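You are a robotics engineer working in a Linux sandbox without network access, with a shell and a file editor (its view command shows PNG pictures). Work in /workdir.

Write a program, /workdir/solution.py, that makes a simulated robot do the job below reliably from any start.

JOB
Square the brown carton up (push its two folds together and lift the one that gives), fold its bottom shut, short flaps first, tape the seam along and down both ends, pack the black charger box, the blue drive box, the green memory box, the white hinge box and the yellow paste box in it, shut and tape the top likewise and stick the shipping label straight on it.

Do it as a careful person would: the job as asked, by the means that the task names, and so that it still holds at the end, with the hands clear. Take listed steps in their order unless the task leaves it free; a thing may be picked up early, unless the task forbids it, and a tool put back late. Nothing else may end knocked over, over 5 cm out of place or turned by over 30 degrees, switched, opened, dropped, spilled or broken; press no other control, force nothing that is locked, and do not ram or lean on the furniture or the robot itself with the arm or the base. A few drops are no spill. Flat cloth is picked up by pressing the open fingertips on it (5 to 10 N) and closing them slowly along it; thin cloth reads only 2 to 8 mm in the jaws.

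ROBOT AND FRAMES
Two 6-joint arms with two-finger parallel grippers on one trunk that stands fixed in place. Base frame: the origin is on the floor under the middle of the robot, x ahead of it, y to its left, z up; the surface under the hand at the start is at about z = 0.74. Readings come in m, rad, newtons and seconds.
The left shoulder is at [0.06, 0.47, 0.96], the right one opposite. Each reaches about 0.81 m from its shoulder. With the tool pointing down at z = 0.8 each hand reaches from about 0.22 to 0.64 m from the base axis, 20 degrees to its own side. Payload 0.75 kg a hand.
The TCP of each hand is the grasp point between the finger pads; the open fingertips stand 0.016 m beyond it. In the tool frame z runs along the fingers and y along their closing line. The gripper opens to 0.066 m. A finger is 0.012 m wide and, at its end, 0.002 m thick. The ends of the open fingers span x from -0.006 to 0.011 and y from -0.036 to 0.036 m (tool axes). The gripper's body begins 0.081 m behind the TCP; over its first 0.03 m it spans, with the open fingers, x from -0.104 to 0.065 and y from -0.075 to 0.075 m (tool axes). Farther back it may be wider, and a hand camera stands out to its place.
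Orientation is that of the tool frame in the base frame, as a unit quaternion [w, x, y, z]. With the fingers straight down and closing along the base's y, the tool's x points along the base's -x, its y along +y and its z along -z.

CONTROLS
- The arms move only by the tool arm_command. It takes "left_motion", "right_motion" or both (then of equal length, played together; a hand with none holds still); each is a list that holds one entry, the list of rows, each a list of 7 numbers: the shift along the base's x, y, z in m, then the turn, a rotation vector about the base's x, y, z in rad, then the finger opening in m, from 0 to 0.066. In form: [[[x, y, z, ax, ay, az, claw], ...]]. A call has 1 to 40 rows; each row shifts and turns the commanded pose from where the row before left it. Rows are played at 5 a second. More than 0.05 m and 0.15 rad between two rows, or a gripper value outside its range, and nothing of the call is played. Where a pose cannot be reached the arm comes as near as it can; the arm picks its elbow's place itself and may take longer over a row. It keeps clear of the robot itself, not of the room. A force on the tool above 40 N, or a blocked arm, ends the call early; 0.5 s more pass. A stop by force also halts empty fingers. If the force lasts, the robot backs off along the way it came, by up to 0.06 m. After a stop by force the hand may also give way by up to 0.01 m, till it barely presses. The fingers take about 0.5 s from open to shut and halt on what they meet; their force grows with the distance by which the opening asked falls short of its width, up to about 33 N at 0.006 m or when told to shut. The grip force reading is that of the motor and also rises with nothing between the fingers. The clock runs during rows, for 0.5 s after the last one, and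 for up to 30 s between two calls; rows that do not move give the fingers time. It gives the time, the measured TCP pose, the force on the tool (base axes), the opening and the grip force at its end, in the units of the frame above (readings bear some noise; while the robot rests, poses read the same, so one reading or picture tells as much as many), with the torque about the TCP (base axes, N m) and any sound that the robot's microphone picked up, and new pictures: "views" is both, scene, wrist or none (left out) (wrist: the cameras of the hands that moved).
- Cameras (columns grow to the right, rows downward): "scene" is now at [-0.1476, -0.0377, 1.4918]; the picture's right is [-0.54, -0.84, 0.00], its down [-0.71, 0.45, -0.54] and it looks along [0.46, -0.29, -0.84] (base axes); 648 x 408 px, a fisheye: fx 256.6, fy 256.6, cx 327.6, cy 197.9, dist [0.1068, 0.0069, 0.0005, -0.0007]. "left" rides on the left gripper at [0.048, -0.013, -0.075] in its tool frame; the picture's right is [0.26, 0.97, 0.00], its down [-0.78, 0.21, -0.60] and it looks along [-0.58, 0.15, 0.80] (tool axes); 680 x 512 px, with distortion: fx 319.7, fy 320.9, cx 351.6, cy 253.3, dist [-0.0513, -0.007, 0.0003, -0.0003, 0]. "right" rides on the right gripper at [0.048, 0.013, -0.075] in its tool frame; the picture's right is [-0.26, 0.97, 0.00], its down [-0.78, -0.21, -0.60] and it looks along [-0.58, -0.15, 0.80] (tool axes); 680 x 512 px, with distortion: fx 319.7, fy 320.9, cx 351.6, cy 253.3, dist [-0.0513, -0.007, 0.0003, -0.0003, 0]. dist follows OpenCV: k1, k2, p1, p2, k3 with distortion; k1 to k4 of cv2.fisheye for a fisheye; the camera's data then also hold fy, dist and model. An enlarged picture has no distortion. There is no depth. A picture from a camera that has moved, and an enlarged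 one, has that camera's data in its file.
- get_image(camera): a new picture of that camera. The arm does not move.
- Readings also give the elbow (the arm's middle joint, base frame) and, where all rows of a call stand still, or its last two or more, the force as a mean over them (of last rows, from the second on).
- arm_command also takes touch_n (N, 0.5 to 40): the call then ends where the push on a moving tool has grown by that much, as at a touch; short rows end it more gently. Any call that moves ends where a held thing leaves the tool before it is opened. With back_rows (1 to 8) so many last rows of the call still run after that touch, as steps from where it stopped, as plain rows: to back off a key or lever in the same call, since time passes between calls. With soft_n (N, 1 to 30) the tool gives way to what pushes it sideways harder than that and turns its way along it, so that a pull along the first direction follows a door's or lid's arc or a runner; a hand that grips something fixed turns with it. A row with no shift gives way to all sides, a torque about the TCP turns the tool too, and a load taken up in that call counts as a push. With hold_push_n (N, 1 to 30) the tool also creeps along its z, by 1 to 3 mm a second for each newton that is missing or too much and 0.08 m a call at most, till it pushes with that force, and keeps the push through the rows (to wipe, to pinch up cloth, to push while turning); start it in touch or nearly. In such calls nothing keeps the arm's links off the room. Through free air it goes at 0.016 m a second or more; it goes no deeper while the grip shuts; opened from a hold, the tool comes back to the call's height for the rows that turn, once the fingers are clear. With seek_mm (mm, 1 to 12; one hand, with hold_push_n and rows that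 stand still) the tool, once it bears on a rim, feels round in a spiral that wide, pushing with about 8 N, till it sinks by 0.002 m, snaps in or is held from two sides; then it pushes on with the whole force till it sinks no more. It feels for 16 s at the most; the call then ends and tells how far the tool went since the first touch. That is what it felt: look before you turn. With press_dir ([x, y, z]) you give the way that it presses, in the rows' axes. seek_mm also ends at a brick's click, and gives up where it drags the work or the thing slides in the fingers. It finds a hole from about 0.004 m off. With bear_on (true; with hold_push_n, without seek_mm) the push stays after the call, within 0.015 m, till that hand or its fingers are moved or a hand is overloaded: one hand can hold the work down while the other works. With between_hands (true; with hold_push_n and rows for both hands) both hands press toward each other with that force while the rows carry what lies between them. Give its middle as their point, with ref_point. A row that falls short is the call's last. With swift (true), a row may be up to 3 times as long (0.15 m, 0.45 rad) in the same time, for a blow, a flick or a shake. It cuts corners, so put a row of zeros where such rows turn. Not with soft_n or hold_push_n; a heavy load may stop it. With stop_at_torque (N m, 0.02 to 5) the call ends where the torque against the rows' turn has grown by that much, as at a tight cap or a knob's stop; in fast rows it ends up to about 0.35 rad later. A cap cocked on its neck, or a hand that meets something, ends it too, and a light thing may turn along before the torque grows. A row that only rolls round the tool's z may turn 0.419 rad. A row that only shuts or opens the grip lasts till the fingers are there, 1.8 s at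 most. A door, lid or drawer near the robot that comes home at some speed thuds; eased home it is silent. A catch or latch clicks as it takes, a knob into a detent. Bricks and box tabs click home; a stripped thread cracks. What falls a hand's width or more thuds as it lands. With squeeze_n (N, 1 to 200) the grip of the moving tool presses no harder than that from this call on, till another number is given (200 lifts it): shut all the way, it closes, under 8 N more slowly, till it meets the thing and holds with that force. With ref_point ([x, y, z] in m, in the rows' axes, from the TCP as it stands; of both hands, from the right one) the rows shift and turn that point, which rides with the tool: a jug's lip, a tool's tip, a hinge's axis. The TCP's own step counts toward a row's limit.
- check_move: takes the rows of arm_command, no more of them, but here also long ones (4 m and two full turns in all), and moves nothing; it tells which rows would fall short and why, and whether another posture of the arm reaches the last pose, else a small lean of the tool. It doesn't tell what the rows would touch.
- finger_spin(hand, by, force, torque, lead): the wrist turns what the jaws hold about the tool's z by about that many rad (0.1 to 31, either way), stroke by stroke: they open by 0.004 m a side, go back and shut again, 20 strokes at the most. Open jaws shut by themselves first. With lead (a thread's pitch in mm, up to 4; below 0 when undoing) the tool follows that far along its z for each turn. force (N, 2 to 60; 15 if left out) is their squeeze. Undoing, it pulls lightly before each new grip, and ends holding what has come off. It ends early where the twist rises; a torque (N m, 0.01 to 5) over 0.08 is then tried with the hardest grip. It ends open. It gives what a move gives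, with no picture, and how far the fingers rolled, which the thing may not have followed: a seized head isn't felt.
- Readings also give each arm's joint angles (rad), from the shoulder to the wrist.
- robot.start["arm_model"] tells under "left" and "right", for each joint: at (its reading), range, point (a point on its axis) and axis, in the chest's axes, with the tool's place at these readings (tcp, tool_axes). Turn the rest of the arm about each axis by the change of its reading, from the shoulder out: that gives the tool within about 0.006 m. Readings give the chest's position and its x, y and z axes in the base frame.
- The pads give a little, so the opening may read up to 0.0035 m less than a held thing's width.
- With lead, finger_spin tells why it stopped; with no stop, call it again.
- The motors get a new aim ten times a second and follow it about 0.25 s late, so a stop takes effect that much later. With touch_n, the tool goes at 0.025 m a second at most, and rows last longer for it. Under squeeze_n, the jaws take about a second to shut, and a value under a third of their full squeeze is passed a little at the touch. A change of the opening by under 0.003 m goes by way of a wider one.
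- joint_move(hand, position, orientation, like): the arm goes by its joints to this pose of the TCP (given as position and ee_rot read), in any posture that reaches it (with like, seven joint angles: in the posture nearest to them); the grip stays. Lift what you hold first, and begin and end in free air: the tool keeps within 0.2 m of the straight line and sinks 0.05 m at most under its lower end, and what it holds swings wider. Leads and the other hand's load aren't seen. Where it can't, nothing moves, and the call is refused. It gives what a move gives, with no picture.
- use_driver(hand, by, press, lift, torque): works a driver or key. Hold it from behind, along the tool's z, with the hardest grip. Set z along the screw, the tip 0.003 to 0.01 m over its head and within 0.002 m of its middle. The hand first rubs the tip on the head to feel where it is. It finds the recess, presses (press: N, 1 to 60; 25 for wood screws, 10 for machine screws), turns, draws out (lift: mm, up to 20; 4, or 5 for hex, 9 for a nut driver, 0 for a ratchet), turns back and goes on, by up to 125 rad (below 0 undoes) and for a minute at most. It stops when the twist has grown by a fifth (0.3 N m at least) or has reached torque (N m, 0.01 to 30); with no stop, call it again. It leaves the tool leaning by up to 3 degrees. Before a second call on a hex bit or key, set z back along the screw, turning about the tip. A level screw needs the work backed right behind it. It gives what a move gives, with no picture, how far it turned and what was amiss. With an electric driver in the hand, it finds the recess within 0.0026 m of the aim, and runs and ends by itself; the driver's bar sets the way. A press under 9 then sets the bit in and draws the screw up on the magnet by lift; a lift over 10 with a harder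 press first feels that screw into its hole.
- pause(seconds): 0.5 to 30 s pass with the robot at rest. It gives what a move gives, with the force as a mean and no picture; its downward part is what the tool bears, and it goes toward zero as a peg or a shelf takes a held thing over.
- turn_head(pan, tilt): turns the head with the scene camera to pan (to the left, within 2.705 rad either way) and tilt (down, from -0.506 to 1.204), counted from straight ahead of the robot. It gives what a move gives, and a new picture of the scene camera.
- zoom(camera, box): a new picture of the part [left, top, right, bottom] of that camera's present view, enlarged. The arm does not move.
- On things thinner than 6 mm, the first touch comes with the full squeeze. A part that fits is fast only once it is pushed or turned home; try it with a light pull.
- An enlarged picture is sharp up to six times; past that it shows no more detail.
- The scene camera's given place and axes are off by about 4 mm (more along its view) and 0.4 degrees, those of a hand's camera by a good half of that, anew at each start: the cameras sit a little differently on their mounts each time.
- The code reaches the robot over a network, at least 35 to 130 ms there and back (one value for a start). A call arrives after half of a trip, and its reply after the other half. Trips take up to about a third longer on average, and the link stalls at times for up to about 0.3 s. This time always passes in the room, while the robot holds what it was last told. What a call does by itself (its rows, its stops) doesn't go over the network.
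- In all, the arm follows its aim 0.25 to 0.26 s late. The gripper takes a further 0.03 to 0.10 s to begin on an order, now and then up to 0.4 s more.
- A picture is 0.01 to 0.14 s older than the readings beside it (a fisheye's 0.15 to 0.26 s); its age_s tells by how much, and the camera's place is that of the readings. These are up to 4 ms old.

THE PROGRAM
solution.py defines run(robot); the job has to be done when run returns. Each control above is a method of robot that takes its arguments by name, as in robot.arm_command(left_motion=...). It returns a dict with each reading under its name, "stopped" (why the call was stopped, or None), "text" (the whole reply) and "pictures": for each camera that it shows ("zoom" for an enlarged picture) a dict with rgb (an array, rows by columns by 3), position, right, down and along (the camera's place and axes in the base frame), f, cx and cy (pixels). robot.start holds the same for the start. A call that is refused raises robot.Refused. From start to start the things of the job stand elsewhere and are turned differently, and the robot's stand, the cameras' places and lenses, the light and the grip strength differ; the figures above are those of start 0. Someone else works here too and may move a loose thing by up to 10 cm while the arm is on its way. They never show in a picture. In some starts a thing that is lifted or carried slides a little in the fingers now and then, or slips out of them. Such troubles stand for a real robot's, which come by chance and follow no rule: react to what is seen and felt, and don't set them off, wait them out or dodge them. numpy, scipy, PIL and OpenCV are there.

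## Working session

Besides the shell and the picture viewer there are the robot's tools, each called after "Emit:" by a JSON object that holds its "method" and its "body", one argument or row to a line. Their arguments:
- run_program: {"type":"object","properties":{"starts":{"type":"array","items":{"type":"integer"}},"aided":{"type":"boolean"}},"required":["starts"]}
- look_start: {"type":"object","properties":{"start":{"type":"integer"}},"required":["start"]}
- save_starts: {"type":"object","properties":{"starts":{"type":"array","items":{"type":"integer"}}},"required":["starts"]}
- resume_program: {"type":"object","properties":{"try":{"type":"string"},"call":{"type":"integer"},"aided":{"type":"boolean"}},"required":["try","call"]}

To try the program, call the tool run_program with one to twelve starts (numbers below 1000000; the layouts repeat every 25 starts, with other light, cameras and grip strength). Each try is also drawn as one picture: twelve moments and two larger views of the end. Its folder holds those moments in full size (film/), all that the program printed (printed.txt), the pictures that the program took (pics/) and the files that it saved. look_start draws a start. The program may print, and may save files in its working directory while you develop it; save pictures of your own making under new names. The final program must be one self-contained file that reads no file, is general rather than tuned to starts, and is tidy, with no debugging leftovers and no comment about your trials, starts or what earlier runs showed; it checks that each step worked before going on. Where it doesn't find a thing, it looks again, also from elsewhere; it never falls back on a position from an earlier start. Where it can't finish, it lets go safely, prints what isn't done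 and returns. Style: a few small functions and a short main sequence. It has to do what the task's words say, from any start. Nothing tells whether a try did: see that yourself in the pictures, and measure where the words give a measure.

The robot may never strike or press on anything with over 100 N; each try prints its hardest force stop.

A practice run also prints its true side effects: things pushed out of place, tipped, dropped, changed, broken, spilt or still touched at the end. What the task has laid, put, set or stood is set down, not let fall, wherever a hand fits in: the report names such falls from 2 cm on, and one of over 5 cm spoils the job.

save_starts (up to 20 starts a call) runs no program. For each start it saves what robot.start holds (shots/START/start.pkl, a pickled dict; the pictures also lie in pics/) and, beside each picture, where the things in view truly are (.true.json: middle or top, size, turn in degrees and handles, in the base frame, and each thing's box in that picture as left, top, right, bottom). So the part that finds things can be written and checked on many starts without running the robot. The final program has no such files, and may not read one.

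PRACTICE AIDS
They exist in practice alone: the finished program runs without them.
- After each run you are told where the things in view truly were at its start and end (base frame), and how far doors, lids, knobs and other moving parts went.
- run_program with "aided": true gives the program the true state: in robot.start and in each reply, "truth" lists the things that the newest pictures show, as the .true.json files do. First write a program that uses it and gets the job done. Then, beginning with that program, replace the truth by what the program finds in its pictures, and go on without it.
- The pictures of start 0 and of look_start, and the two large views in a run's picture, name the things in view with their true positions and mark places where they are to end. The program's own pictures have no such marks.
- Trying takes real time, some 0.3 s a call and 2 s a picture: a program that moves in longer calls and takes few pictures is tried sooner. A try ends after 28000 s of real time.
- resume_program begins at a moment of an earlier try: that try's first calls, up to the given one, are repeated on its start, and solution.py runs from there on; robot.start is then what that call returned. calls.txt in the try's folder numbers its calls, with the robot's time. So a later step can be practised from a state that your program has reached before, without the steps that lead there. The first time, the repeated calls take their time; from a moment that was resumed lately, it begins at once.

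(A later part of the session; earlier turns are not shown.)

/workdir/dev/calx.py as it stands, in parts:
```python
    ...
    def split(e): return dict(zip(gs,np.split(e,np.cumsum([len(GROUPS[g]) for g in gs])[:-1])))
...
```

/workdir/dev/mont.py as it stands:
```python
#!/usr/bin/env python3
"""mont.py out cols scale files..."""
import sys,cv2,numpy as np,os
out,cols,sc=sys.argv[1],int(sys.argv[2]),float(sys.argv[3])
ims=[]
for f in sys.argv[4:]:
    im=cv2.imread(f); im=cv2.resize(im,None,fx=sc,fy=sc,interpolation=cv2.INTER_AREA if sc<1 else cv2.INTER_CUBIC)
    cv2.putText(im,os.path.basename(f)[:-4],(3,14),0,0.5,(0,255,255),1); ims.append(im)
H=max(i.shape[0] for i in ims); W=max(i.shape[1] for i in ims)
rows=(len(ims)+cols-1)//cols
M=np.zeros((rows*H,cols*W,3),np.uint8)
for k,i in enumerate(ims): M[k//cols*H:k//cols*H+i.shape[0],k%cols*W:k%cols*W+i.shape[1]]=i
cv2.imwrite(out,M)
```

```bash
cd /workdir && cp tmp/solution_079.py solution.py; python3 dev/mont.py tmp/a.png 3 1 $(ls runs/082_start64414/pics/*.png | tail -3); sed -n '195,470p' src/20_robot.py
```

```text
def flipped(joints):
    """The other posture of the wrist that gives the same tool pose."""
    return joints * [1, 1, 1, 1, -1, 1] + [0, 0, 0, np.pi, 0, np.pi]


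def as_aim(target):
    return target if isinstance(target, Aim) else Aim(target)


def densified(runs):
    """Runs of poses with so many put between that no step is long."""
    steps = gap(runs[:, :-1], runs[:, 1:])
    lengths = np.maximum(np.linalg.norm(steps[..., :3], axis=-1) / 0.04, np.linalg.norm(steps[..., 3:], axis=-1) / 0.2)
    between = [nudged(runs[:, k], steps[:, k] * share) for k, length in enumerate(lengths.max(0))
               for share in np.linspace(0, 1, int(length) + 2)[1:]]
    return np.stack([runs[:, 0]] + between, 1)


def thinned(aims, begin):
    """Those of a path's aims that lie about a row apart."""
    kept = []
    for aim, following in zip(aims, aims[1:]):
        step = gap(kept[-1].pose if kept else begin, following.pose)
        if np.linalg.norm(step[:3]) > 0.048 or np.linalg.norm(step[3:]) > 0.144:
            kept.append(aim)
    return kept + aims[-1:]


def displaced(plan, change):
    """The plan with its run moved along with the thing that it works on."""
    return plan._replace(run=[aim._replace(pose=change @ aim.pose) for aim in plan.run])


def sound(plans, enough=0.12):
    return all(plan.score > enough for plan in plans)


def best_option(options, plans_for, patience=150):
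    """The option whose worst plan is best, after that plan's score. The longer the search, the less is enough."""
    best, effort = (0, None), 0
    for option in options:
        worst = np.inf
        for plan in plans_for(option):
            worst, effort = min(worst, plan.score), effort + isinstance(plan, Plan)
            if worst <= best[0]:
                break
        best = max(best, (worst, option), key=lambda entry: entry[0])
        if best[0] > 0.3 * (1 - effort / patience):
            break
    return best


class Rig:
    """The robot, moved and read in true coordinates, and the solids that it knows of."""

    def __init__(self, robot):
        self.robot = robot
        self.left, self.right = (Arm(name, robot.start) for name in HANDS)
        self.arms = (self.left, self.right)
        self.head_errors = np.zeros(6)
        self.balance = collections.defaultdict(float)
        self.heard, self.chance = "", np.random.default_rng(0)
        self.entered, self.spurned = [], []
        self.world = {"table": Solid(pose([0.6, 0, TABLE - 0.05]), [0.5, 1.5, 0.05]),
                      "trunk": Solid(pose([-0.1, 0, 0.6]), [0.275, 0.65, 0.24]),
                      "mast": Solid(pose([-0.25, 0, 1.2]), [0.12, 0.12, 0.5])}

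    def other(self, arm):
        return self.right if arm is self.left else self.left

    def call(self, control, **arguments):
        try:
            reply = getattr(self.robot, control)(**arguments)
        except self.robot.Refused as refusal:
            raise Refused(f"the robot refused a call ({refusal})") from None
        self.heard += "".join(line for line in reply["text"].splitlines() if line.startswith("heard"))
        if "left_position" in reply:
            for arm in self.arms:
                arm.read(reply)
        return reply

    def move(self, paths, speed=0.2, spin=0.6, rest=1, gently=False, **options):
        """Play {arm: [pose or Aim, ...]} together; gently, each stage ends at a creep."""
        tracks = {arm: [Aim(arm.goal, arm.opening, arm.push)] for arm in paths}
        for stage in zip(*paths.values()):
            begins = [track[-1] for track in tracks.values()]
            ends = [Aim(*(old if new is None else new for old, new in zip(begin, as_aim(end)))) for begin, end in zip(begins, stage)]
            gaps = [gap(begin.pose, end.pose) for begin, end in zip(begins, ends)]
            seconds = max(max(np.linalg.norm(g[:3]) / speed, np.linalg.norm(g[3:]) / spin,
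                              np.linalg.norm(end.push - begin.push) / 15) for g, begin, end in zip(gaps, begins, ends))
            count = max(1, int(np.ceil(5 * seconds - 0.05)))
            shares = np.arange(1, count + 1) / count
            if gently:
                creep = 1 - np.array([0.01, 0.006, 0.0035, 0.0015, 0]) / max(0.012, *(np.linalg.norm(g[:3]) for g in gaps))
                shares = np.r_[shares[shares < creep[0]], creep]
            for track, begin, end, g in zip(tracks.values(), begins, ends, gaps):
                track += [Aim(nudged(begin.pose, g * s), *(a + (b - a) * s for a, b in zip(begin[1:], end[1:]))) for s in shares]
        tracks = {arm: track[1:] + track[-1:] * rest for arm, track in tracks.items()}
        total = len(next(iter(tracks.values())))
        for part in np.array_split(np.arange(total), -(-total // 40)):
            motions = {arm.name + "_motion": [[arm.row(track[k]) for k in part]] for arm, track in tracks.items()}
            self.carry_out(paths, "arm_command", **motions, **options)

    def carry_out(self, arms, control, **arguments):
        """Make a move, and go on only if it has run to its end."""
        try:
            reply = self.call(control, **arguments)
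            reason = reply["stopped"] or "out of reach" * ("out of reach" in reply["text"])
            if reason:
                raise (Slipped if "left the tool" in reason else Failed)(f"a move was cut short ({reason})")
        except Failed as trouble:
            for arm in arms:
                self.sync(arm)
            if not isinstance(trouble, Slipped):
                self.spurn()
            raise

    def sync(self, arm):
        """Tell the arm to stay where it is."""
        self.call("joint_move", **arm.hop(arm.joints))

    def grip(self, arm, opening, squeeze=200):
        self.move({arm: [Aim(opening=opening)]}, rest=3 if squeeze > 40 else 7, squeeze_n=squeeze)

    @contextlib.contextmanager
    def supposing(self, changes):
        """Plan for a while as if these solids were in the world; None takes one out."""
        kept = self.world
        self.world = {name: solid for name, solid in {**kept, **changes}.items() if solid}
        try:
            yield
        finally:
            self.world = kept

    def room(self, points, ignore=()):
        """How far each point is from the nearest solid."""
        return np.min([solid.distance(points) for name, solid in self.world.items() if name not in ignore], axis=0)

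    def sweep(self, points):
        """How much room the carton has where it takes up these points."""
        points = np.reshape(points, (-1, 3))
        return Sweep(self.room(points, ("table", "carton")).min() / 0.03, points)

    def clearance(self, arm, postures, opening, touch=(), beside=None):
        """How far the arm keeps from the other arm and from all solids, but for those that its fingers may touch."""
        other = self.other(arm)
        links, body, ends = arm.outline(postures, opening)
        theirs = other.outline(*((beside.postures, beside.opening) if beside else (other.plan, other.opening)))
        gaps = [self.room(links).min() - 0.04, self.room(body).min(), self.room(ends, touch).min()]
        for points, radius in ((theirs[0], 0.045), (np.vstack(theirs[1:]), 0.008)):
            tree = spatial.cKDTree(points)
            gaps += [tree.query(mine, distance_upper_bound=0.14)[0].min() - radius - own
                     for mine, own in ((links, 0.04), (np.vstack([body, ends]), 0))]
        return min(gaps)

    def plan(self, arm, make, opening, touch=(), beside=None, onward=False, partner=None, **choices):
        """Of the runs that make gives for all choices, each listed best first, the one with the most to spare.

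        Runs count less that begin like a spurned one, or between which and a partner plan the wrist must flip over."""
        ranks = list(itertools.product(*(range(len(values)) for values in choices.values())))
        picks = [{name: values[k] for (name, values), k in zip(choices.items(), rank)} for rank in ranks]
        runs = [[as_aim(target) for target in make(**pick)] for pick in picks]
        ranks, picks, runs = zip(*(each for each in zip(ranks, picks, runs) if each[2]))
        poses = np.array([[arm.goal] * onward + [aim.pose for aim in run if aim.pose is not None] for run in runs])
        postures, margins = arm.follow(densified(poses), onward)
        first = postures[:, :, 0]
        cost = 0.05 * np.array([sum(rank) for rank in ranks]) + 0.04 * np.abs(first - arm.plan).max(-1)
        cost += sum(np.abs(first - plan.postures[0]).max(-1) < 0.12 for plan in self.spurned if plan.arm is arm)
        cost += first[..., 4] * partner.postures[0, 4] < 0 if partner else 0
        merit = lambda spare, cost: np.where(spare < 0, spare - cost / 100, np.minimum(spare, 1) / (1 + cost))
        hopes, best = merit(margins / 0.25, cost), Plan(-np.inf, *[None] * 5)
        for wrist, k in zip(*np.unravel_index(np.argsort(-hopes, axis=None), hopes.shape)):
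            if hopes[wrist, k] <= best.score or hopes[wrist, k] < 0 and best.arm:
                break
            spare = min(margins[wrist, k] / 0.25, self.clearance(arm, postures[wrist, k], opening, touch, beside) / 0.025)
            if merit(spare, cost[wrist, k]) > best.score:
                best = Plan(float(merit(spare, cost[wrist, k])), arm, picks[k], runs[k], postures[wrist, k], opening)
        note("plan", make.__qualname__, arm.name, best.score, best.choice)
        return best

    def spurn(self):
        """Note that the plans last entered have not worked."""
        self.spurned += self.entered

    def find_way(self, arm, goal, opening, direct=True):
        """Postures that lead to the goal clear of everything, by way of one or two others if need be, and overturn no load."""
        chance, best = self.chance, (-np.inf, None)
        clear = lambda postures: min(self.clearance(arm, np.array(postures), max(opening, arm.opening)),
                                     arm.outreach(np.array(postures)).min() - 0.06)
        upright = lambda postures: (arm.true_pose(np.array(postures))[:, 2, :3] @ arm.up).min()
        wanted, lowest = min(0.025, clear([arm.plan, goal]) - 0.003), min(0.65, upright([arm.plan, goal])) - 0.15
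        for trial in range(0 if direct else 30, 400):
            shares = np.sort(chance.random(0 if trial == 0 else 1 + trial % 2))
            spread = min(1, 0.15 + trial / 100) * np.array([0.5, 0.4, 0.4, 0.6, 0.5, 0.5])
            stops = [np.clip(arm.plan + (goal - arm.plan) * share + spread * (chance.normal(size=6) - [0, 1, 0, 0, 0, 0]),
                             arm.limits[0] + [0.1, 0.1, 0.6, 0.1, 0.1, 0.1], arm.limits[1] - 0.1) for share in shares]
            if stops and (upright(stops) < lowest or clear(stops) < 0.03):
                continue
            way = np.vstack([np.linspace(a, b, 2 + int(np.abs(b - a).max() / 0.08))[1:]
                             for a, b in zip([arm.plan] + stops, stops + [goal])])
            best = max(best, (clear(way) - 0.05 * max(0, lowest - upright(way)), way), key=lambda entry: entry[0])
            if best[0] >= wanted:
                break
        note("way", arm.name, trial, best[0], wanted)
        if best[0] < wanted - 0.015:
            raise Failed(f"the {arm.name} arm finds no clear way")
        return best[1]

    def travel(self, arm, goal, opening):
        """Bring the arm through free air to a posture, by another way if the robot will not take the first."""
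        for direct in (True, False, False):
            with contextlib.suppress(Refused):
                return self.take_way(arm, self.find_way(arm, goal, opening, direct), opening)
        raise Failed(f"the {arm.name} arm is refused every way")

    def take_way(self, arm, way, opening):
        """Rows of poses cannot take the arm through a straight wrist."""
        straight = np.abs(way[:, 4]) < 0.2
        straight[1:] |= straight[:-1]
        straight[0] = False
        for part in np.split(np.arange(len(way)), np.flatnonzero(np.diff(straight)) + 1):
            if straight[part[0]]:
                for joints in way[part[::-6][::-1]]:
                    self.carry_out([arm], "joint_move", **arm.hop(joints))
            else:
                aims = [Aim(target, opening) for target in arm.true_pose(way[part])]
                self.move({arm: thinned(aims, arm.goal)}, speed=0.24, spin=0.72, rest=2)

    def enter(self, *plans):
        """Bring the arms to where their plans begin."""
        self.entered = plans
        for plan in plans:
            if plan.score < 0:
                raise Failed(f"the {plan.arm.name} arm cannot get at its work")
        for plan in plans:
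            opening = plan.arm.opening if len(plan.arm.carried) else plan.opening
            if np.abs(plan.postures[0] - plan.arm.plan).max() > 0.002 or opening != plan.arm.opening:
                self.travel(plan.arm, plan.postures[0], opening)

    def play(self, plans, part, **options):
        """Play a slice of the plans' runs together."""
        self.move({plan.arm: plan.run[part] for plan in plans}, **options)

    def look(self, arm):
        """A picture of a hand's camera, at its true pose."""
        view = View(self.call("get_image", camera=arm.name)["pictures"][arm.name])
        view.arm, view.joints, view.seat = arm, arm.joints, inverse(arm.reading) @ view.told
        view.pose, view.balance = arm.camera_pose(view, arm.errors), self.balance[arm.name]
        view.blind = arm.shades()[:3] + [points for points in self.other(arm).shades() if view.shows(points, -300).all()]
        return view

    def turn_head(self, pan, tilt):
        self.overview = View(self.call("turn_head", pan=pan, tilt=tilt)["pictures"]["scene"])
        return self.overview

    def survey(self, points):
        """An enlarged picture of the head's camera that holds these points, at its true pose."""
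        pixels = self.overview.pixels(points).reshape(-1, 2)
        middle, half = (pixels.max(0) + pixels.min(0)) / 2, np.ptp(pixels, axis=0).max() / 2
        size = np.array(self.overview.rgb.shape[1::-1])
        box = np.r_[np.maximum(middle - half, 0), np.minimum(middle + half, size)]
        view = View(self.call("zoom", camera="scene", box=[int(v) for v in box])["pictures"]["zoom"])
        view.arm = None
        view.pose, view.balance = view.told @ pose(self.head_errors[:3], turn(self.head_errors[3:])), self.balance["head"]
        view.blind = [block([0.14, 0, 0.82], [0.034, 0.61, 0.016])] + self.left.shades() + self.right.shades()
        return view

    def panorama(self):
        """The whole table as the head would see it if it looked straight down."""
        tiles = [self.survey(block([x, y, TABLE], [0.19, 0.21, 0])) for x in (0.76, 0.4) for y in (-0.65, 0.55, -0.25, 0.15)]
        eye, focal = tiles[0].eye, (tiles[0].eye[2] - TABLE) / GRAIN
        view = View(dict(rgb=np.zeros(TABLE_GRID.shape, np.uint8), f=focal, position=eye, right=Y, down=X, along=-Z,
                         **dict(zip(("cy", "cx"), (eye - TABLE_GRID[0, 0]) / GRAIN))))
        for tile in tiles:
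```

View /workdir/tmp/a.png

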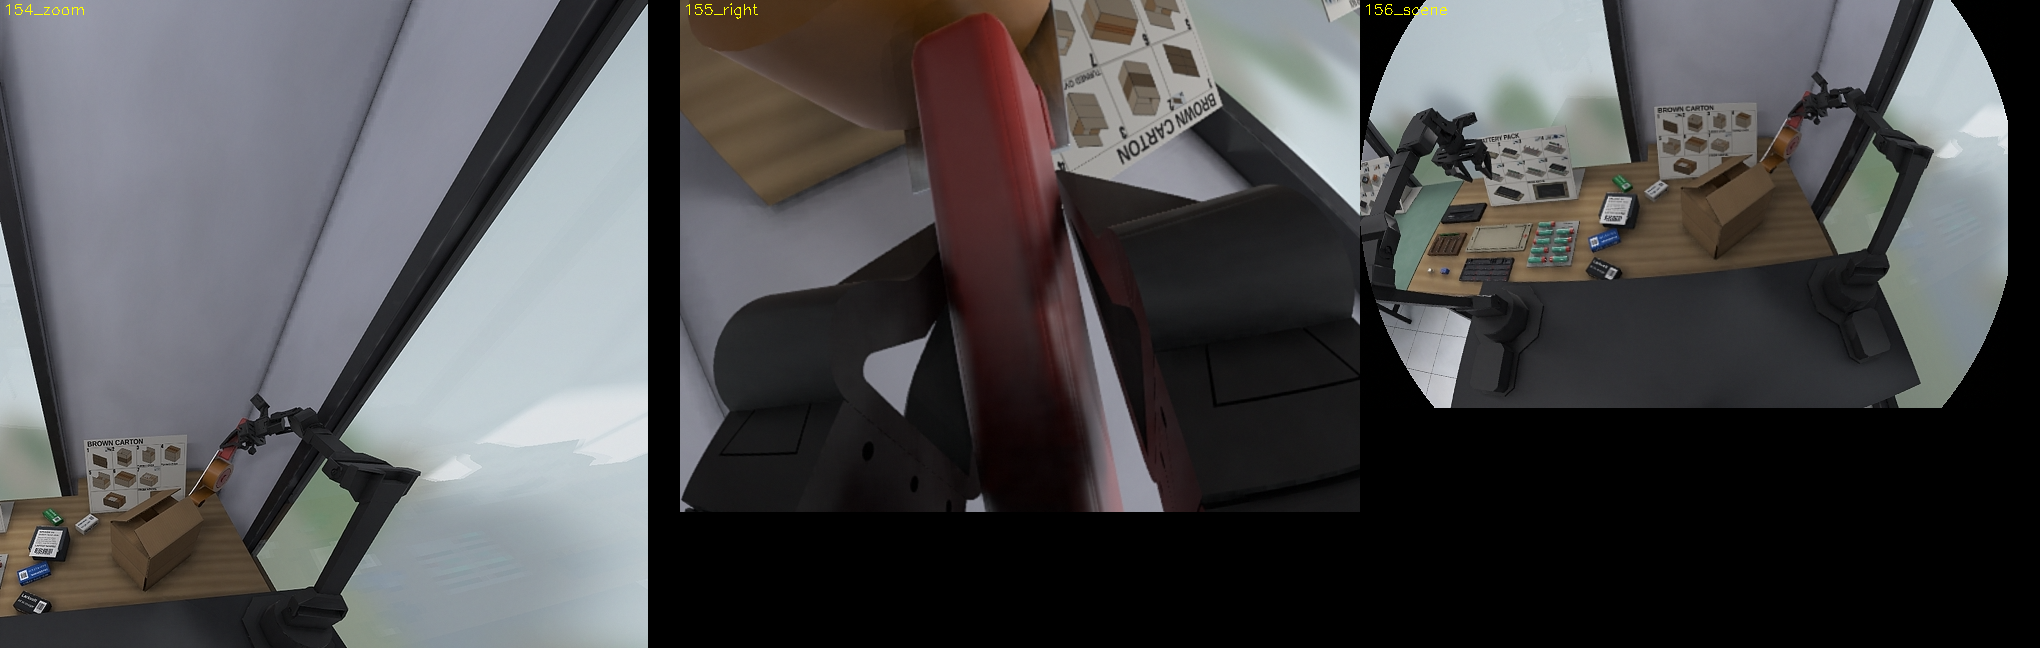

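```bash
cd /workdir && ls runs/079_start128/pics | grep png | awk -F_ '$1>=150 && $1<=172' | tr '\n' ' '; awk '$1>=125 && $1<=142 {printf "%s:%s:%s ",$1,$2,$4}' runs/079_start128/calls.txt; cat > solution.py <<'E'
import numpy as np
def run(robot):
    s=robot.start
    print([l for l in s['text'].split('\n') if not l.startswith(('chest',))])
    r=robot.zoom(camera='scene',box=[340,60,520,240])
    r=robot.get_image(camera='right')
    r=robot.get_image(camera='left')
E
```

```text
151_zoom.png 155_left.png 156_zoom.png 157_zoom.png 161_left.png 162_zoom.png 169_left.png 170_zoom.png 171_zoom.png 125:272.4:arm_command 126:277.8:arm_command 127:277.9:get_image 128:278.0:zoom 129:278.8:zoom 130:282.2:arm_command 131:284.0:arm_command 132:285.2:arm_command 133:285.4:get_image 134:285.5:zoom 135:286.6:arm_command 136:287.8:arm_command 137:289.5:arm_command 138:293.3:arm_command 139:294.5:arm_command 140:294.5:get_image 141:294.6:zoom 142:294.9:zoom 
```

Emit:
{"method": "resume_program", "body": {
  "try": "080_start64414",
  "call": 135
}}

```text
start 64414: the program ran to its end; ended at 301 s after 3 calls; force stops 0; side effects: sp carton back bottom is still touched; sp carton front bottom is still touched; sp gun is still touched; picture: runs/083_start64414/film.png
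truly, at the start (base frame, m): brown carton middle [0.34, -0.037, 0.742], turned -83.0 degrees; black charger box middle [0.239, 0.226, 0.758], turned -118.0 degrees; brown carton inside top [0.295, -0.043, 0.833], turned -83.0 degrees; blue drive box middle [0.342, 0.178, 0.751], turned 110.0 degrees; green memory box middle [0.642, 0.194, 0.749], turned -142.0 degrees; white hinge box middle [0.581, 0.049, 0.754], turned -47.0 degrees; yellow paste box middle [0.583, -0.236, 0.751], turned 111.0 degrees; shipping label middle [0.447, 0.189, 0.815], turned -99.0 degrees; brown carton back wall middle [0.363, -0.215, 0.752], turned to 178.0 degrees (shut 90.0, open 0.0); brown carton back bottom flap middle [0.267, -0.228, 0.752], turned to 0.0 degrees (shut 90.0, open 0.0); brown carton left wall middle [0.336, -0.007, 0.749], turned to 2.0 degrees (shut 90.0, open 0.0); brown carton front bottom flap middle [0.244, -0.049, 0.742], turned to 0.0 degrees (shut 90.0, open 0.0); brown carton back top flap middle [0.458, -0.203, 0.752], turned to 0.0 degrees (shut 90.0, open 0.0); brown carton left bottom flap middle [0.244, -0.019, 0.749], turned to 0.0 degrees (shut 90.0, open 0.0); label feeder middle [0.469, 0.186, 0.777], turned -99.0 degrees; brown carton front top flap middle [0.435, -0.024, 0.742], turned to 0.0 degrees (shut 90.0, open 0.0)
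truly, at the end (base frame, m): brown carton middle [0.327, -0.237, 0.881], turned -56.0 degrees; black charger box middle [0.239, 0.226, 0.758], turned -118.0 degrees; brown carton inside top [0.403, -0.186, 0.926], turned -56.0 degrees; blue drive box middle [0.366, 0.239, 0.751], turned 110.0 degrees; green memory box middle [0.642, 0.194, 0.749], turned -142.0 degrees; white hinge box middle [0.581, 0.049, 0.754], turned -47.0 degrees; shipping label middle [0.447, 0.189, 0.815], turned -99.0 degrees; brown carton left bottom flap middle [0.361, -0.126, 0.928], turned to 90.5 degrees (shut 90.0, open 0.0); brown carton left wall middle [0.337, -0.088, 0.881], turned to 87.9 degrees (shut 90.0, open 0.0); brown carton front bottom flap middle [0.365, -0.212, 0.932], turned to 90.3 degrees (shut 90.0, open 0.0); red tape gun middle [0.548, -0.406, 0.969], turned 124.0 degrees; brown carton back bottom flap middle [0.445, -0.166, 0.932], turned to 90.3 degrees (shut 90.0, open 0.0); brown carton back wall middle [0.483, -0.14, 0.881], turned to 92.1 degrees (shut 90.0, open 0.0); brown carton right bottom flap middle [0.449, -0.251, 0.926], turned to 92.5 degrees (shut 90.0, open 0.0); brown carton left top flap middle [0.337, -0.088, 0.789], turned to -0.0 degrees (shut 90.0, open 0.0); brown carton front top flap middle [0.328, -0.237, 0.785], turned to 0.9 degrees (shut 90.0, open 0.0)
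truly, parts that move: brown carton back wall turns from 90 (shut) to 0 (open) degrees: 178 at the start, 92.1 to 178 on the way, 92.1 at the end; brown carton back bottom flap turns from 90 (shut) to 0 (open) degrees: 0 at the start, 0 to 90.3 on the way, 90.3 at the end; brown carton left wall turns from 90 (shut) to 0 (open) degrees: 2 at the start, 2 to 87.9 on the way, 87.9 at the end; brown carton front bottom flap turns from 90 (shut) to 0 (open) degrees: 0 at the start, 0 to 90.3 on the way, 90.3 at the end; brown carton back top flap turns from 90 (shut) to 0 (open) degrees: 0 at the start, 0 to 0 on the way, 0 at the end; brown carton left bottom flap turns from 90 (shut) to 0 (open) degrees: 0 at the start, 0 to 90.5 on the way, 90.5 at the end; brown carton front top flap turns from 90 (shut) to 0 (open) degrees: 0 at the start, 0 to 0.9 on the way, 0.9 at the end; brown carton right wall turns from 90 (shut) to 0 (open) degrees: 87.9 at the start, 87.9 to 87.9 on the way, 87.9 at the end
['t: 300.2', 'left_position: [0.3571, -0.1329, 0.9532]', 'left_ee_rot: [0.351, 0.443, 0.806, -0.176]', 'left_force: [-4.6, 9.0, 22.0]', 'left_wrist_torque: [0.07, -0.01, -0.01]', 'left_width: 0.0652', 'left_finger_force: 0.1', 'left_joint angles: [1.152, 0.688, 0.0, 1.094, -0.25, 0.576, 0.302]', 'left_elbow: [0.1555, 0.2545, 1.1562]', 'right_position: [0.5813, -0.4202, 1.0352]', 'right_ee_rot: [0.274, -0.036, 0.878, 0.392]', 'right_force: [8.6, -4.2, -5.0]', 'right_wrist_torque: [-0.64, -0.4, 0.2]', 'right_width: 0.0194', 'right_finger_force: 32.9', 'right_joint angles: [-0.209, 0.323, 0.0, 1.524, 1.058, 1.124, -0.702]', 'right_elbow: [0.2084, -0.5007, 1.2246]', "left joints allow a turn about the tool's z of: [3.316, -2.618]", "right joints allow a turn about the tool's z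 of: [3.665, -2.269]", 'head pan, tilt: [-0.098, 0.85]', 'heard: rip']
```

Emit:
{"method": "resume_program", "body": {
  "try": "080_start64414",
  "call": 137
}}

```text
start 64414: the program ran to its end; ended at 302 s after 3 calls; force stops 0; side effects: sp carton back bottom is still touched; sp carton front bottom is still touched; sp gun is still touched; picture: runs/084_start64414/film.png
truly, at the start (base frame, m): brown carton middle [0.34, -0.037, 0.742], turned -83.0 degrees; black charger box middle [0.239, 0.226, 0.758], turned -118.0 degrees; brown carton inside top [0.295, -0.043, 0.833], turned -83.0 degrees; blue drive box middle [0.342, 0.178, 0.751], turned 110.0 degrees; green memory box middle [0.642, 0.194, 0.749], turned -142.0 degrees; white hinge box middle [0.581, 0.049, 0.754], turned -47.0 degrees; yellow paste box middle [0.583, -0.236, 0.751], turned 111.0 degrees; shipping label middle [0.447, 0.189, 0.815], turned -99.0 degrees; brown carton back wall middle [0.363, -0.215, 0.752], turned to 178.0 degrees (shut 90.0, open 0.0); brown carton back bottom flap middle [0.267, -0.228, 0.752], turned to 0.0 degrees (shut 90.0, open 0.0); brown carton left wall middle [0.336, -0.007, 0.749], turned to 2.0 degrees (shut 90.0, open 0.0); brown carton front bottom flap middle [0.244, -0.049, 0.742], turned to 0.0 degrees (shut 90.0, open 0.0); brown carton back top flap middle [0.458, -0.203, 0.752], turned to 0.0 degrees (shut 90.0, open 0.0); brown carton left bottom flap middle [0.244, -0.019, 0.749], turned to 0.0 degrees (shut 90.0, open 0.0); label feeder middle [0.469, 0.186, 0.777], turned -99.0 degrees; brown carton front top flap middle [0.435, -0.024, 0.742], turned to 0.0 degrees (shut 90.0, open 0.0)
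truly, at the end (base frame, m): brown carton middle [0.327, -0.237, 0.881], turned -56.0 degrees; black charger box middle [0.239, 0.226, 0.758], turned -118.0 degrees; brown carton inside top [0.403, -0.186, 0.926], turned -56.0 degrees; blue drive box middle [0.366, 0.239, 0.751], turned 110.0 degrees; green memory box middle [0.642, 0.194, 0.749], turned -142.0 degrees; white hinge box middle [0.581, 0.049, 0.754], turned -47.0 degrees; shipping label middle [0.447, 0.189, 0.815], turned -99.0 degrees; brown carton left bottom flap middle [0.361, -0.126, 0.928], turned to 90.5 degrees (shut 90.0, open 0.0); brown carton left wall middle [0.337, -0.088, 0.881], turned to 87.9 degrees (shut 90.0, open 0.0); brown carton front bottom flap middle [0.365, -0.212, 0.932], turned to 90.3 degrees (shut 90.0, open 0.0); red tape gun middle [0.545, -0.406, 0.97], turned 123.0 degrees; brown carton back bottom flap middle [0.445, -0.166, 0.932], turned to 90.3 degrees (shut 90.0, open 0.0); brown carton back wall middle [0.483, -0.14, 0.881], turned to 92.1 degrees (shut 90.0, open 0.0); brown carton right bottom flap middle [0.449, -0.251, 0.926], turned to 92.5 degrees (shut 90.0, open 0.0); brown carton left top flap middle [0.337, -0.088, 0.789], turned to -0.0 degrees (shut 90.0, open 0.0); brown carton front top flap middle [0.328, -0.237, 0.785], turned to 0.9 degrees (shut 90.0, open 0.0)
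truly, parts that move: brown carton back wall turns from 90 (shut) to 0 (open) degrees: 178 at the start, 92.1 to 178 on the way, 92.1 at the end; brown carton back bottom flap turns from 90 (shut) to 0 (open) degrees: 0 at the start, 0 to 90.3 on the way, 90.3 at the end; brown carton left wall turns from 90 (shut) to 0 (open) degrees: 2 at the start, 2 to 87.9 on the way, 87.9 at the end; brown carton front bottom flap turns from 90 (shut) to 0 (open) degrees: 0 at the start, 0 to 90.3 on the way, 90.3 at the end; brown carton back top flap turns from 90 (shut) to 0 (open) degrees: 0 at the start, 0 to 0 on the way, 0 at the end; brown carton left bottom flap turns from 90 (shut) to 0 (open) degrees: 0 at the start, 0 to 90.5 on the way, 90.5 at the end; brown carton front top flap turns from 90 (shut) to 0 (open) degrees: 0 at the start, 0 to 0.9 on the way, 0.9 at the end; brown carton right bottom flap turns from 90 (shut) to 0 (open) degrees: 92.5 at the start, 92.5 to 92.5 on the way, 92.5 at the end
['t: 302.2', 'left_position: [0.3571, -0.1329, 0.9532]', 'left_ee_rot: [0.351, 0.442, 0.806, -0.176]', 'left_force: [-5.6, 11.1, 21.5]', 'left_wrist_torque: [0.02, -0.07, -0.03]', 'left_width: 0.0652', 'left_finger_force: 0.1', 'left_joint angles: [1.152, 0.688, 0.0, 1.094, -0.248, 0.576, 0.302]', 'left_elbow: [0.1555, 0.2545, 1.1562]', 'right_position: [0.5779, -0.4209, 1.0364]', 'right_ee_rot: [0.277, -0.025, 0.879, 0.388]', 'right_force: [10.4, -7.9, -4.1]', 'right_wrist_torque: [-1.06, -0.66, 0.22]', 'right_width: 0.0196', 'right_finger_force: 32.9', 'right_joint angles: [-0.208, 0.3, 0.0, 1.553, 1.059, 1.101, -0.689]', 'right_elbow: [0.2024, -0.4997, 1.2276]', "left joints allow a turn about the tool's z of: [3.316, -2.618]", "right joints allow a turn about the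 tool's z of: [3.665, -2.269]", 'head pan, tilt: [-0.098, 0.85]']
```

```bash
cd /workdir && cp solution.py tmp/stub.py; cp tmp/solution_079.py solution.py; python3 dev/mont.py tmp/a.png 4 .7 runs/080_start64414/pics/156_zoom.png $(ls runs/083_start64414/pics/*.png | tail -3) runs/079_start128/pics/157_zoom.png $(ls runs/084_start64414/pics/*.png | tail -3)
```

```text
(no output)
```

View /workdir/tmp/a.png

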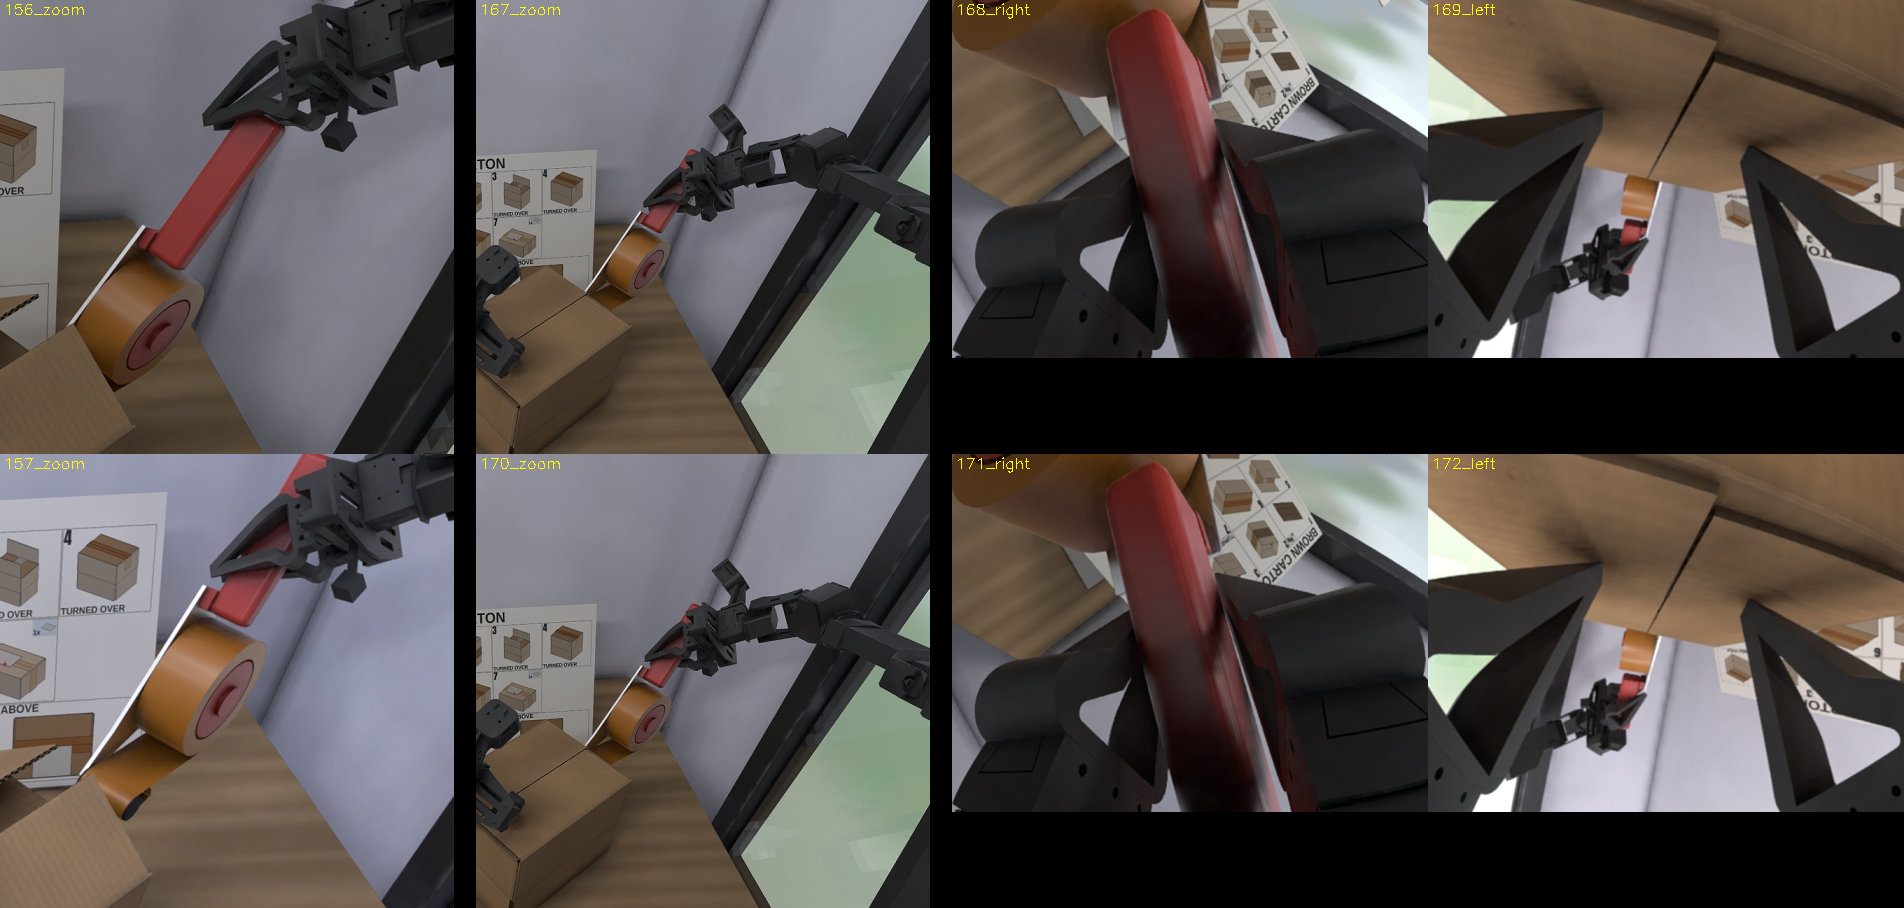

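```bash
cd /workdir
ls runs/078_start125 | head -50 | tr '\n' ' '; grep -n "def witness" -A22 dev/*.py | cut -d- -f3- | head -50; grep -h -i "gun" runs/078_start125/log.txt | grep -v "plan " | cut -c1-200 | head -20; grep -n "class Look" -A95 src/35_seeing.py | cut -d- -f2-; cat dev/batch.py; grep -n "def restore" -A25 dev/truthsense.py; grep -n "def job" -A25 dev/truthsense.py
```

```text
043_see1_carton.pkl 044_see2_tape.pkl 047_see3_carton.pkl 061_see4_carton.pkl 062_step00.pkl 063_see5_carton.pkl 064_see6_black.pkl 066_see7_black.pkl 071_see8_black.pkl 081_see9_carton.pkl 093_see10_carton.pkl 094_step01.pkl 095_see11_carton.pkl 100_see12_carton.pkl 104_short.pkl 108_see13_carton.pkl 110_step02.pkl 111_see14_carton.pkl 115_see15_carton.pkl 119_long.pkl 123_see16_carton.pkl 125_step03.pkl 126_see17_carton.pkl 127_see18_tape.pkl 129_see19_tape.pkl 134_see20_carton.pkl 139_see21_carton.pkl 140_see22_held.pkl 145_see23_carton.pkl 152_see24_carton.pkl 153_see25_held.pkl 163_see26_carton.pkl 164_see27_held.pkl 175_see28_carton.pkl 176_see29_held.pkl 189_see30_tape.pkl 190_see31_carton.pkl 197_tape.pkl 198_step04.pkl 199_see32_carton.pkl 207_see33_carton.pkl 219_see34_carton.pkl 220_step05.pkl 221_see35_carton.pkl 230_see36_carton.pkl 242_see37_carton.pkl 243_step06.pkl 244_see38_carton.pkl 245_see39_blue.pkl 247_see40_blue.pkl dev/truthsense.py:29:def witness(rig,name,s,views):
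    with hush():
        try: F=true_frame(rig,name,s.frame)
        except Exception: F=None
    P=pose(ROLLER) if name=='held gun' else np.eye(4); old=rig.right.pose@inverse(rig.right.hold) if name=='held gun' else rig.world[name].frame
    fmt=lambda g:'%.0f %.0f %.0f %.1f'%(*g[:3]*1000,np.linalg.norm(g[3:])/DEG)
    note('SEE',name.split()[0],''.join(v.arm.name[0] if v.arm else 'h' for v in views),'%.2f %.2f'%s[:2],'moved',fmt(gap(old@P,s.frame@P)),'err',fmt(gap(F@P,s.frame@P)) if F is not None else '?',
         *(['lean',rig.world['carton'].lean,angles(rig)] if name=='carton' else []))
    rig.seen=getattr(rig,'seen',0)+1
    keep('see%d_%s'%(rig.seen,name.split()[0]),dict(name=name,s=s,views=[pack_view(v) for v in views],true=F,old=old,thing=rig.world.get(name) if name=='carton' else None,hold=getattr(rig.right,'hold',None)))
def probe(rig,c):
    R=rig.right; want=inverse(c.lid)@R.goal@inverse(R.hold)@pose(ROLLER); got=inverse(c.lid)@R.pose@inverse(R.hold)@pose(ROLLER)
    note('ROLL want',np.round(want[:3,3]*1000),'got',np.round(got[:3,3]*1000),'w%.1f'%(R.width*1000),'T%.2f'%(getattr(rig,'torque',Z)@c.lid[:3,0]),rig.heard.replace('heard: ',' ')[-40:])
def job(rig,first=0,last=99):
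    for k,(what,step) in list(enumerate(steps()))[first:last]:
        note('STEP',k,what); rig.step=k; rig.spurned=[]; rig.entered=[]; rig.chance=getattr(rig,'chance',None) or np.random.default_rng(0)
        persist(rig,lambda rig:step(rig,rig.world['carton']))
        c=rig.world['carton']; snap(rig,'step%02d'%k,c.corners); rig.step=k+1; checkpoint(rig)
def run(robot):
    try: main(robot); print('END')
    except Exception as e:
        note(traceback.format_exc()); print('ERR step',getattr(_RIG,'step',-1),'call',getattr(_RIG,'calls',0),str(e)[:100],[f.name for f in traceback.extract_tb(e.__traceback__)][-4:])
[42] scan tape gun 0.30166855 0.6062
22:class Look:
    """What a thing shows: the edges of its solids, each with the colour beside it (None: it only hides others)."""

    trust, inertia = 0.45, 5

    def __init__(self, parts, step, wanted=lambda pairs: pairs):
        self.solids = [solid for solid, _ in parts]
        edges = [(wanted(solid.edges(step)), TINTS[tint]) for solid, tint in parts if tint]
        self.edges = np.vstack([pairs for pairs, _ in edges])
        self.bounds = np.float32([bounds for pairs, bounds in edges for _ in pairs])
        self.stride = 0.012 / np.linalg.norm(self.edges[:, 0, :2], axis=1).max()

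    def evidence(self, view, frame, frames, width):
        """For frames near the given one, how well each edge point in sight lies within a width of such an edge."""
        eye = place(inverse(frame), view.eye)
        seen = ~np.any([solid.hides(eye, self.edges[:, 0]) for solid in self.solids], axis=0)
        seen = np.flatnonzero(seen)[::1 + len(self.edges) // 200 * (len(frames) > 500)]
        edges, (low, high) = self.edges[seen], self.bounds[seen].swapaxes(0, 1)
        way = np.diff(view.pixels(place(frame, edges)), axis=1)[:, 0] + 1e-9
        reach = np.maximum(1.2, width * view.focal[0] / np.linalg.norm(edges[:, 0] - eye, axis=1))
        across = unit(way)[:, ::-1] * [1, -1] * reach[:, None]
        pixels = view.pixels(place(frames, edges[:, 0]))
        one, other = view.tones_at(pixels + across), view.tones_at(pixels - across)
        contrast = np.linalg.norm(one - other, axis=-1)
        return np.maximum(tinted(one, low, high), tinted(other, low, high)) * contrast / (contrast + 0.12)

    def score(self, views, frame, frames, width):
        """What cannot be seen counts neither for nor against a frame."""
        return sum(np.nansum(self.evidence(view, frame, frames, width) - 0.2, axis=1) for view in views) / len(self.edges)

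    def fit(self, views, frame, spread, leash=0.0, pivot=np.eye(4)):
        """The best frame within about a spread of shifts and turns, in its own axes or those of a pivot on it."""
        chance, spread = np.random.default_rng(0), np.array(spread, float)
        varied = lambda steps: frame @ pivot @ nudged(np.eye(4), steps * spread) @ inverse(pivot)
        middle, cover = np.zeros(6), np.eye(6)
        count = 60 * np.count_nonzero(spread)
        for width in np.geomspace(max(spread[:3].max() / 1.5, 0.0015), 0.0007, 3 + 2 * np.count_nonzero(spread)):
            steps = chance.multivariate_normal(middle, cover, count) * (spread > 0)
            frames = varied(np.vstack([middle, steps]))
            scores = self.score(views, frames[0], frames[1:], width) - leash * (steps ** 2).sum(1)
            best = steps[np.argsort(-scores)[:count // 8]]
            middle, cover = best.mean(0), 0.3 * cover + np.cov(best.T)
        return self.judge(views, varied(middle))

    def judge(self, views, frame, width=0.0015):
        found = np.hstack([self.evidence(view, frame, frame[None], width)[0] for view in views])
        return Sighting(np.nansum(found - 0.2) / len(self.edges), np.nansum(found) / (np.isfinite(found).sum() + 10), frame)

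    def search(self, views, spots, yaws, count=4):
        """Sightings of the likeliest few level frames, well apart, of those at these spots and turns."""
        yaws = np.arange(*yaws, self.stride)
        scores = np.array([self.score(views, level(*spots.mean(0), yaw), pose(spots, turn(yaw * Z)), 0.005) for yaw in yaws])
        for _ in range(count):
            k, best = np.unravel_index(scores.argmax(), scores.shape)
            yield self.settle(views, level(*spots[best], yaws[k]))
            scores[np.ix_(np.abs(yaws - yaws[k]) < 2.5 * self.stride, np.linalg.norm(spots - spots[best], axis=1) < 0.025)] = -1

    def settle(self, views, frame):
        return self.fit(views, frame, [0.005, 0.005, 0, 0, 0, 0.6 * self.stride])


class PrintedLook(Look):
    """Lines of print can pass for edges, so the best place is also sought farther round."""

    trust, inertia = 0.55, 1

    def settle(self, views, frame):
        near = super().settle(views, frame)
        return max(near, self.fit(views, near.frame, [0.02, 0.012, 0, 0, 0, 0.08]), key=lambda seen: seen.score)


class BoxLook(PrintedLook):
    """A box shows its colour on its top, too; but for the white one, the print takes up part of that."""

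    def __init__(self, half, tint):
        super().__init__([(Solid(pose(), half), {"white": "pale", "black": "dark"}.get(tint, tint))], 0.01)
        self.top, self.tint = lattice(half * [-0.8, -0.75, 1], half * [0.8, 0.75, 1], (12, 6, 1)), tint

    def judge(self, views, frame, width=0.0015):
        found = np.hstack([tinted(tones_of(view, place(frame, self.top)), *TINTS[self.tint]) for view in views])
        filled = (np.nansum(found) + 8) / (np.isfinite(found).sum() + 8) / {"white": 0.88, "black": 0.48}.get(self.tint, 0.56)
        return Sighting(*min(1, filled) ** 2 * np.array(super().judge(views, frame, width)[:2]), frame)


def tones_of(view, points):
    return view.tones_at(view.pixels(points)[None])[0]


def white_balance(rig, views):
    """Learn the tones of the table's wood in each camera."""
    table = lattice([0.25, -0.5, TABLE], [0.65, 0.25, TABLE], (20, 30, 1))
    for name, arm in (("head", None), *zip(HANDS, rig.arms)):
        tones = np.vstack([tones_of(view, table) for view in views if view.arm is arm])
        rig.balance[name] = np.median(tones[tinted(tones, (3.5, 0.08, 0.15), (5.5, 0.35, 0.5)) > 0.5], axis=0)
def main(robot):
    rig=Rig(robot); rig.calls=0; calibrate(rig); scan(rig); rig.step=0; checkpoint(rig); job(rig)
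42:def job(rig,first=0,last=99):
43-    for k,(what,step) in list(enumerate(steps()))[first:last]:
44-        note('STEP',k,what); rig.step=k; rig.spurned=[]; rig.entered=[]; rig.chance=getattr(rig,'chance',None) or np.random.default_rng(0)
45-        persist(rig,lambda rig:step(rig,rig.world['carton']))
46-        c=rig.world['carton']; snap(rig,'step%02d'%k,c.corners); rig.step=k+1; checkpoint(rig)
47-def run(robot):
48-    try: main(robot); print('END')
49-    except Exception as e:
50-        note(traceback.format_exc()); print('ERR step',getattr(_RIG,'step',-1),'call',getattr(_RIG,'calls',0),str(e)[:100],[f.name for f in traceback.extract_tb(e.__traceback__)][-4:])
```

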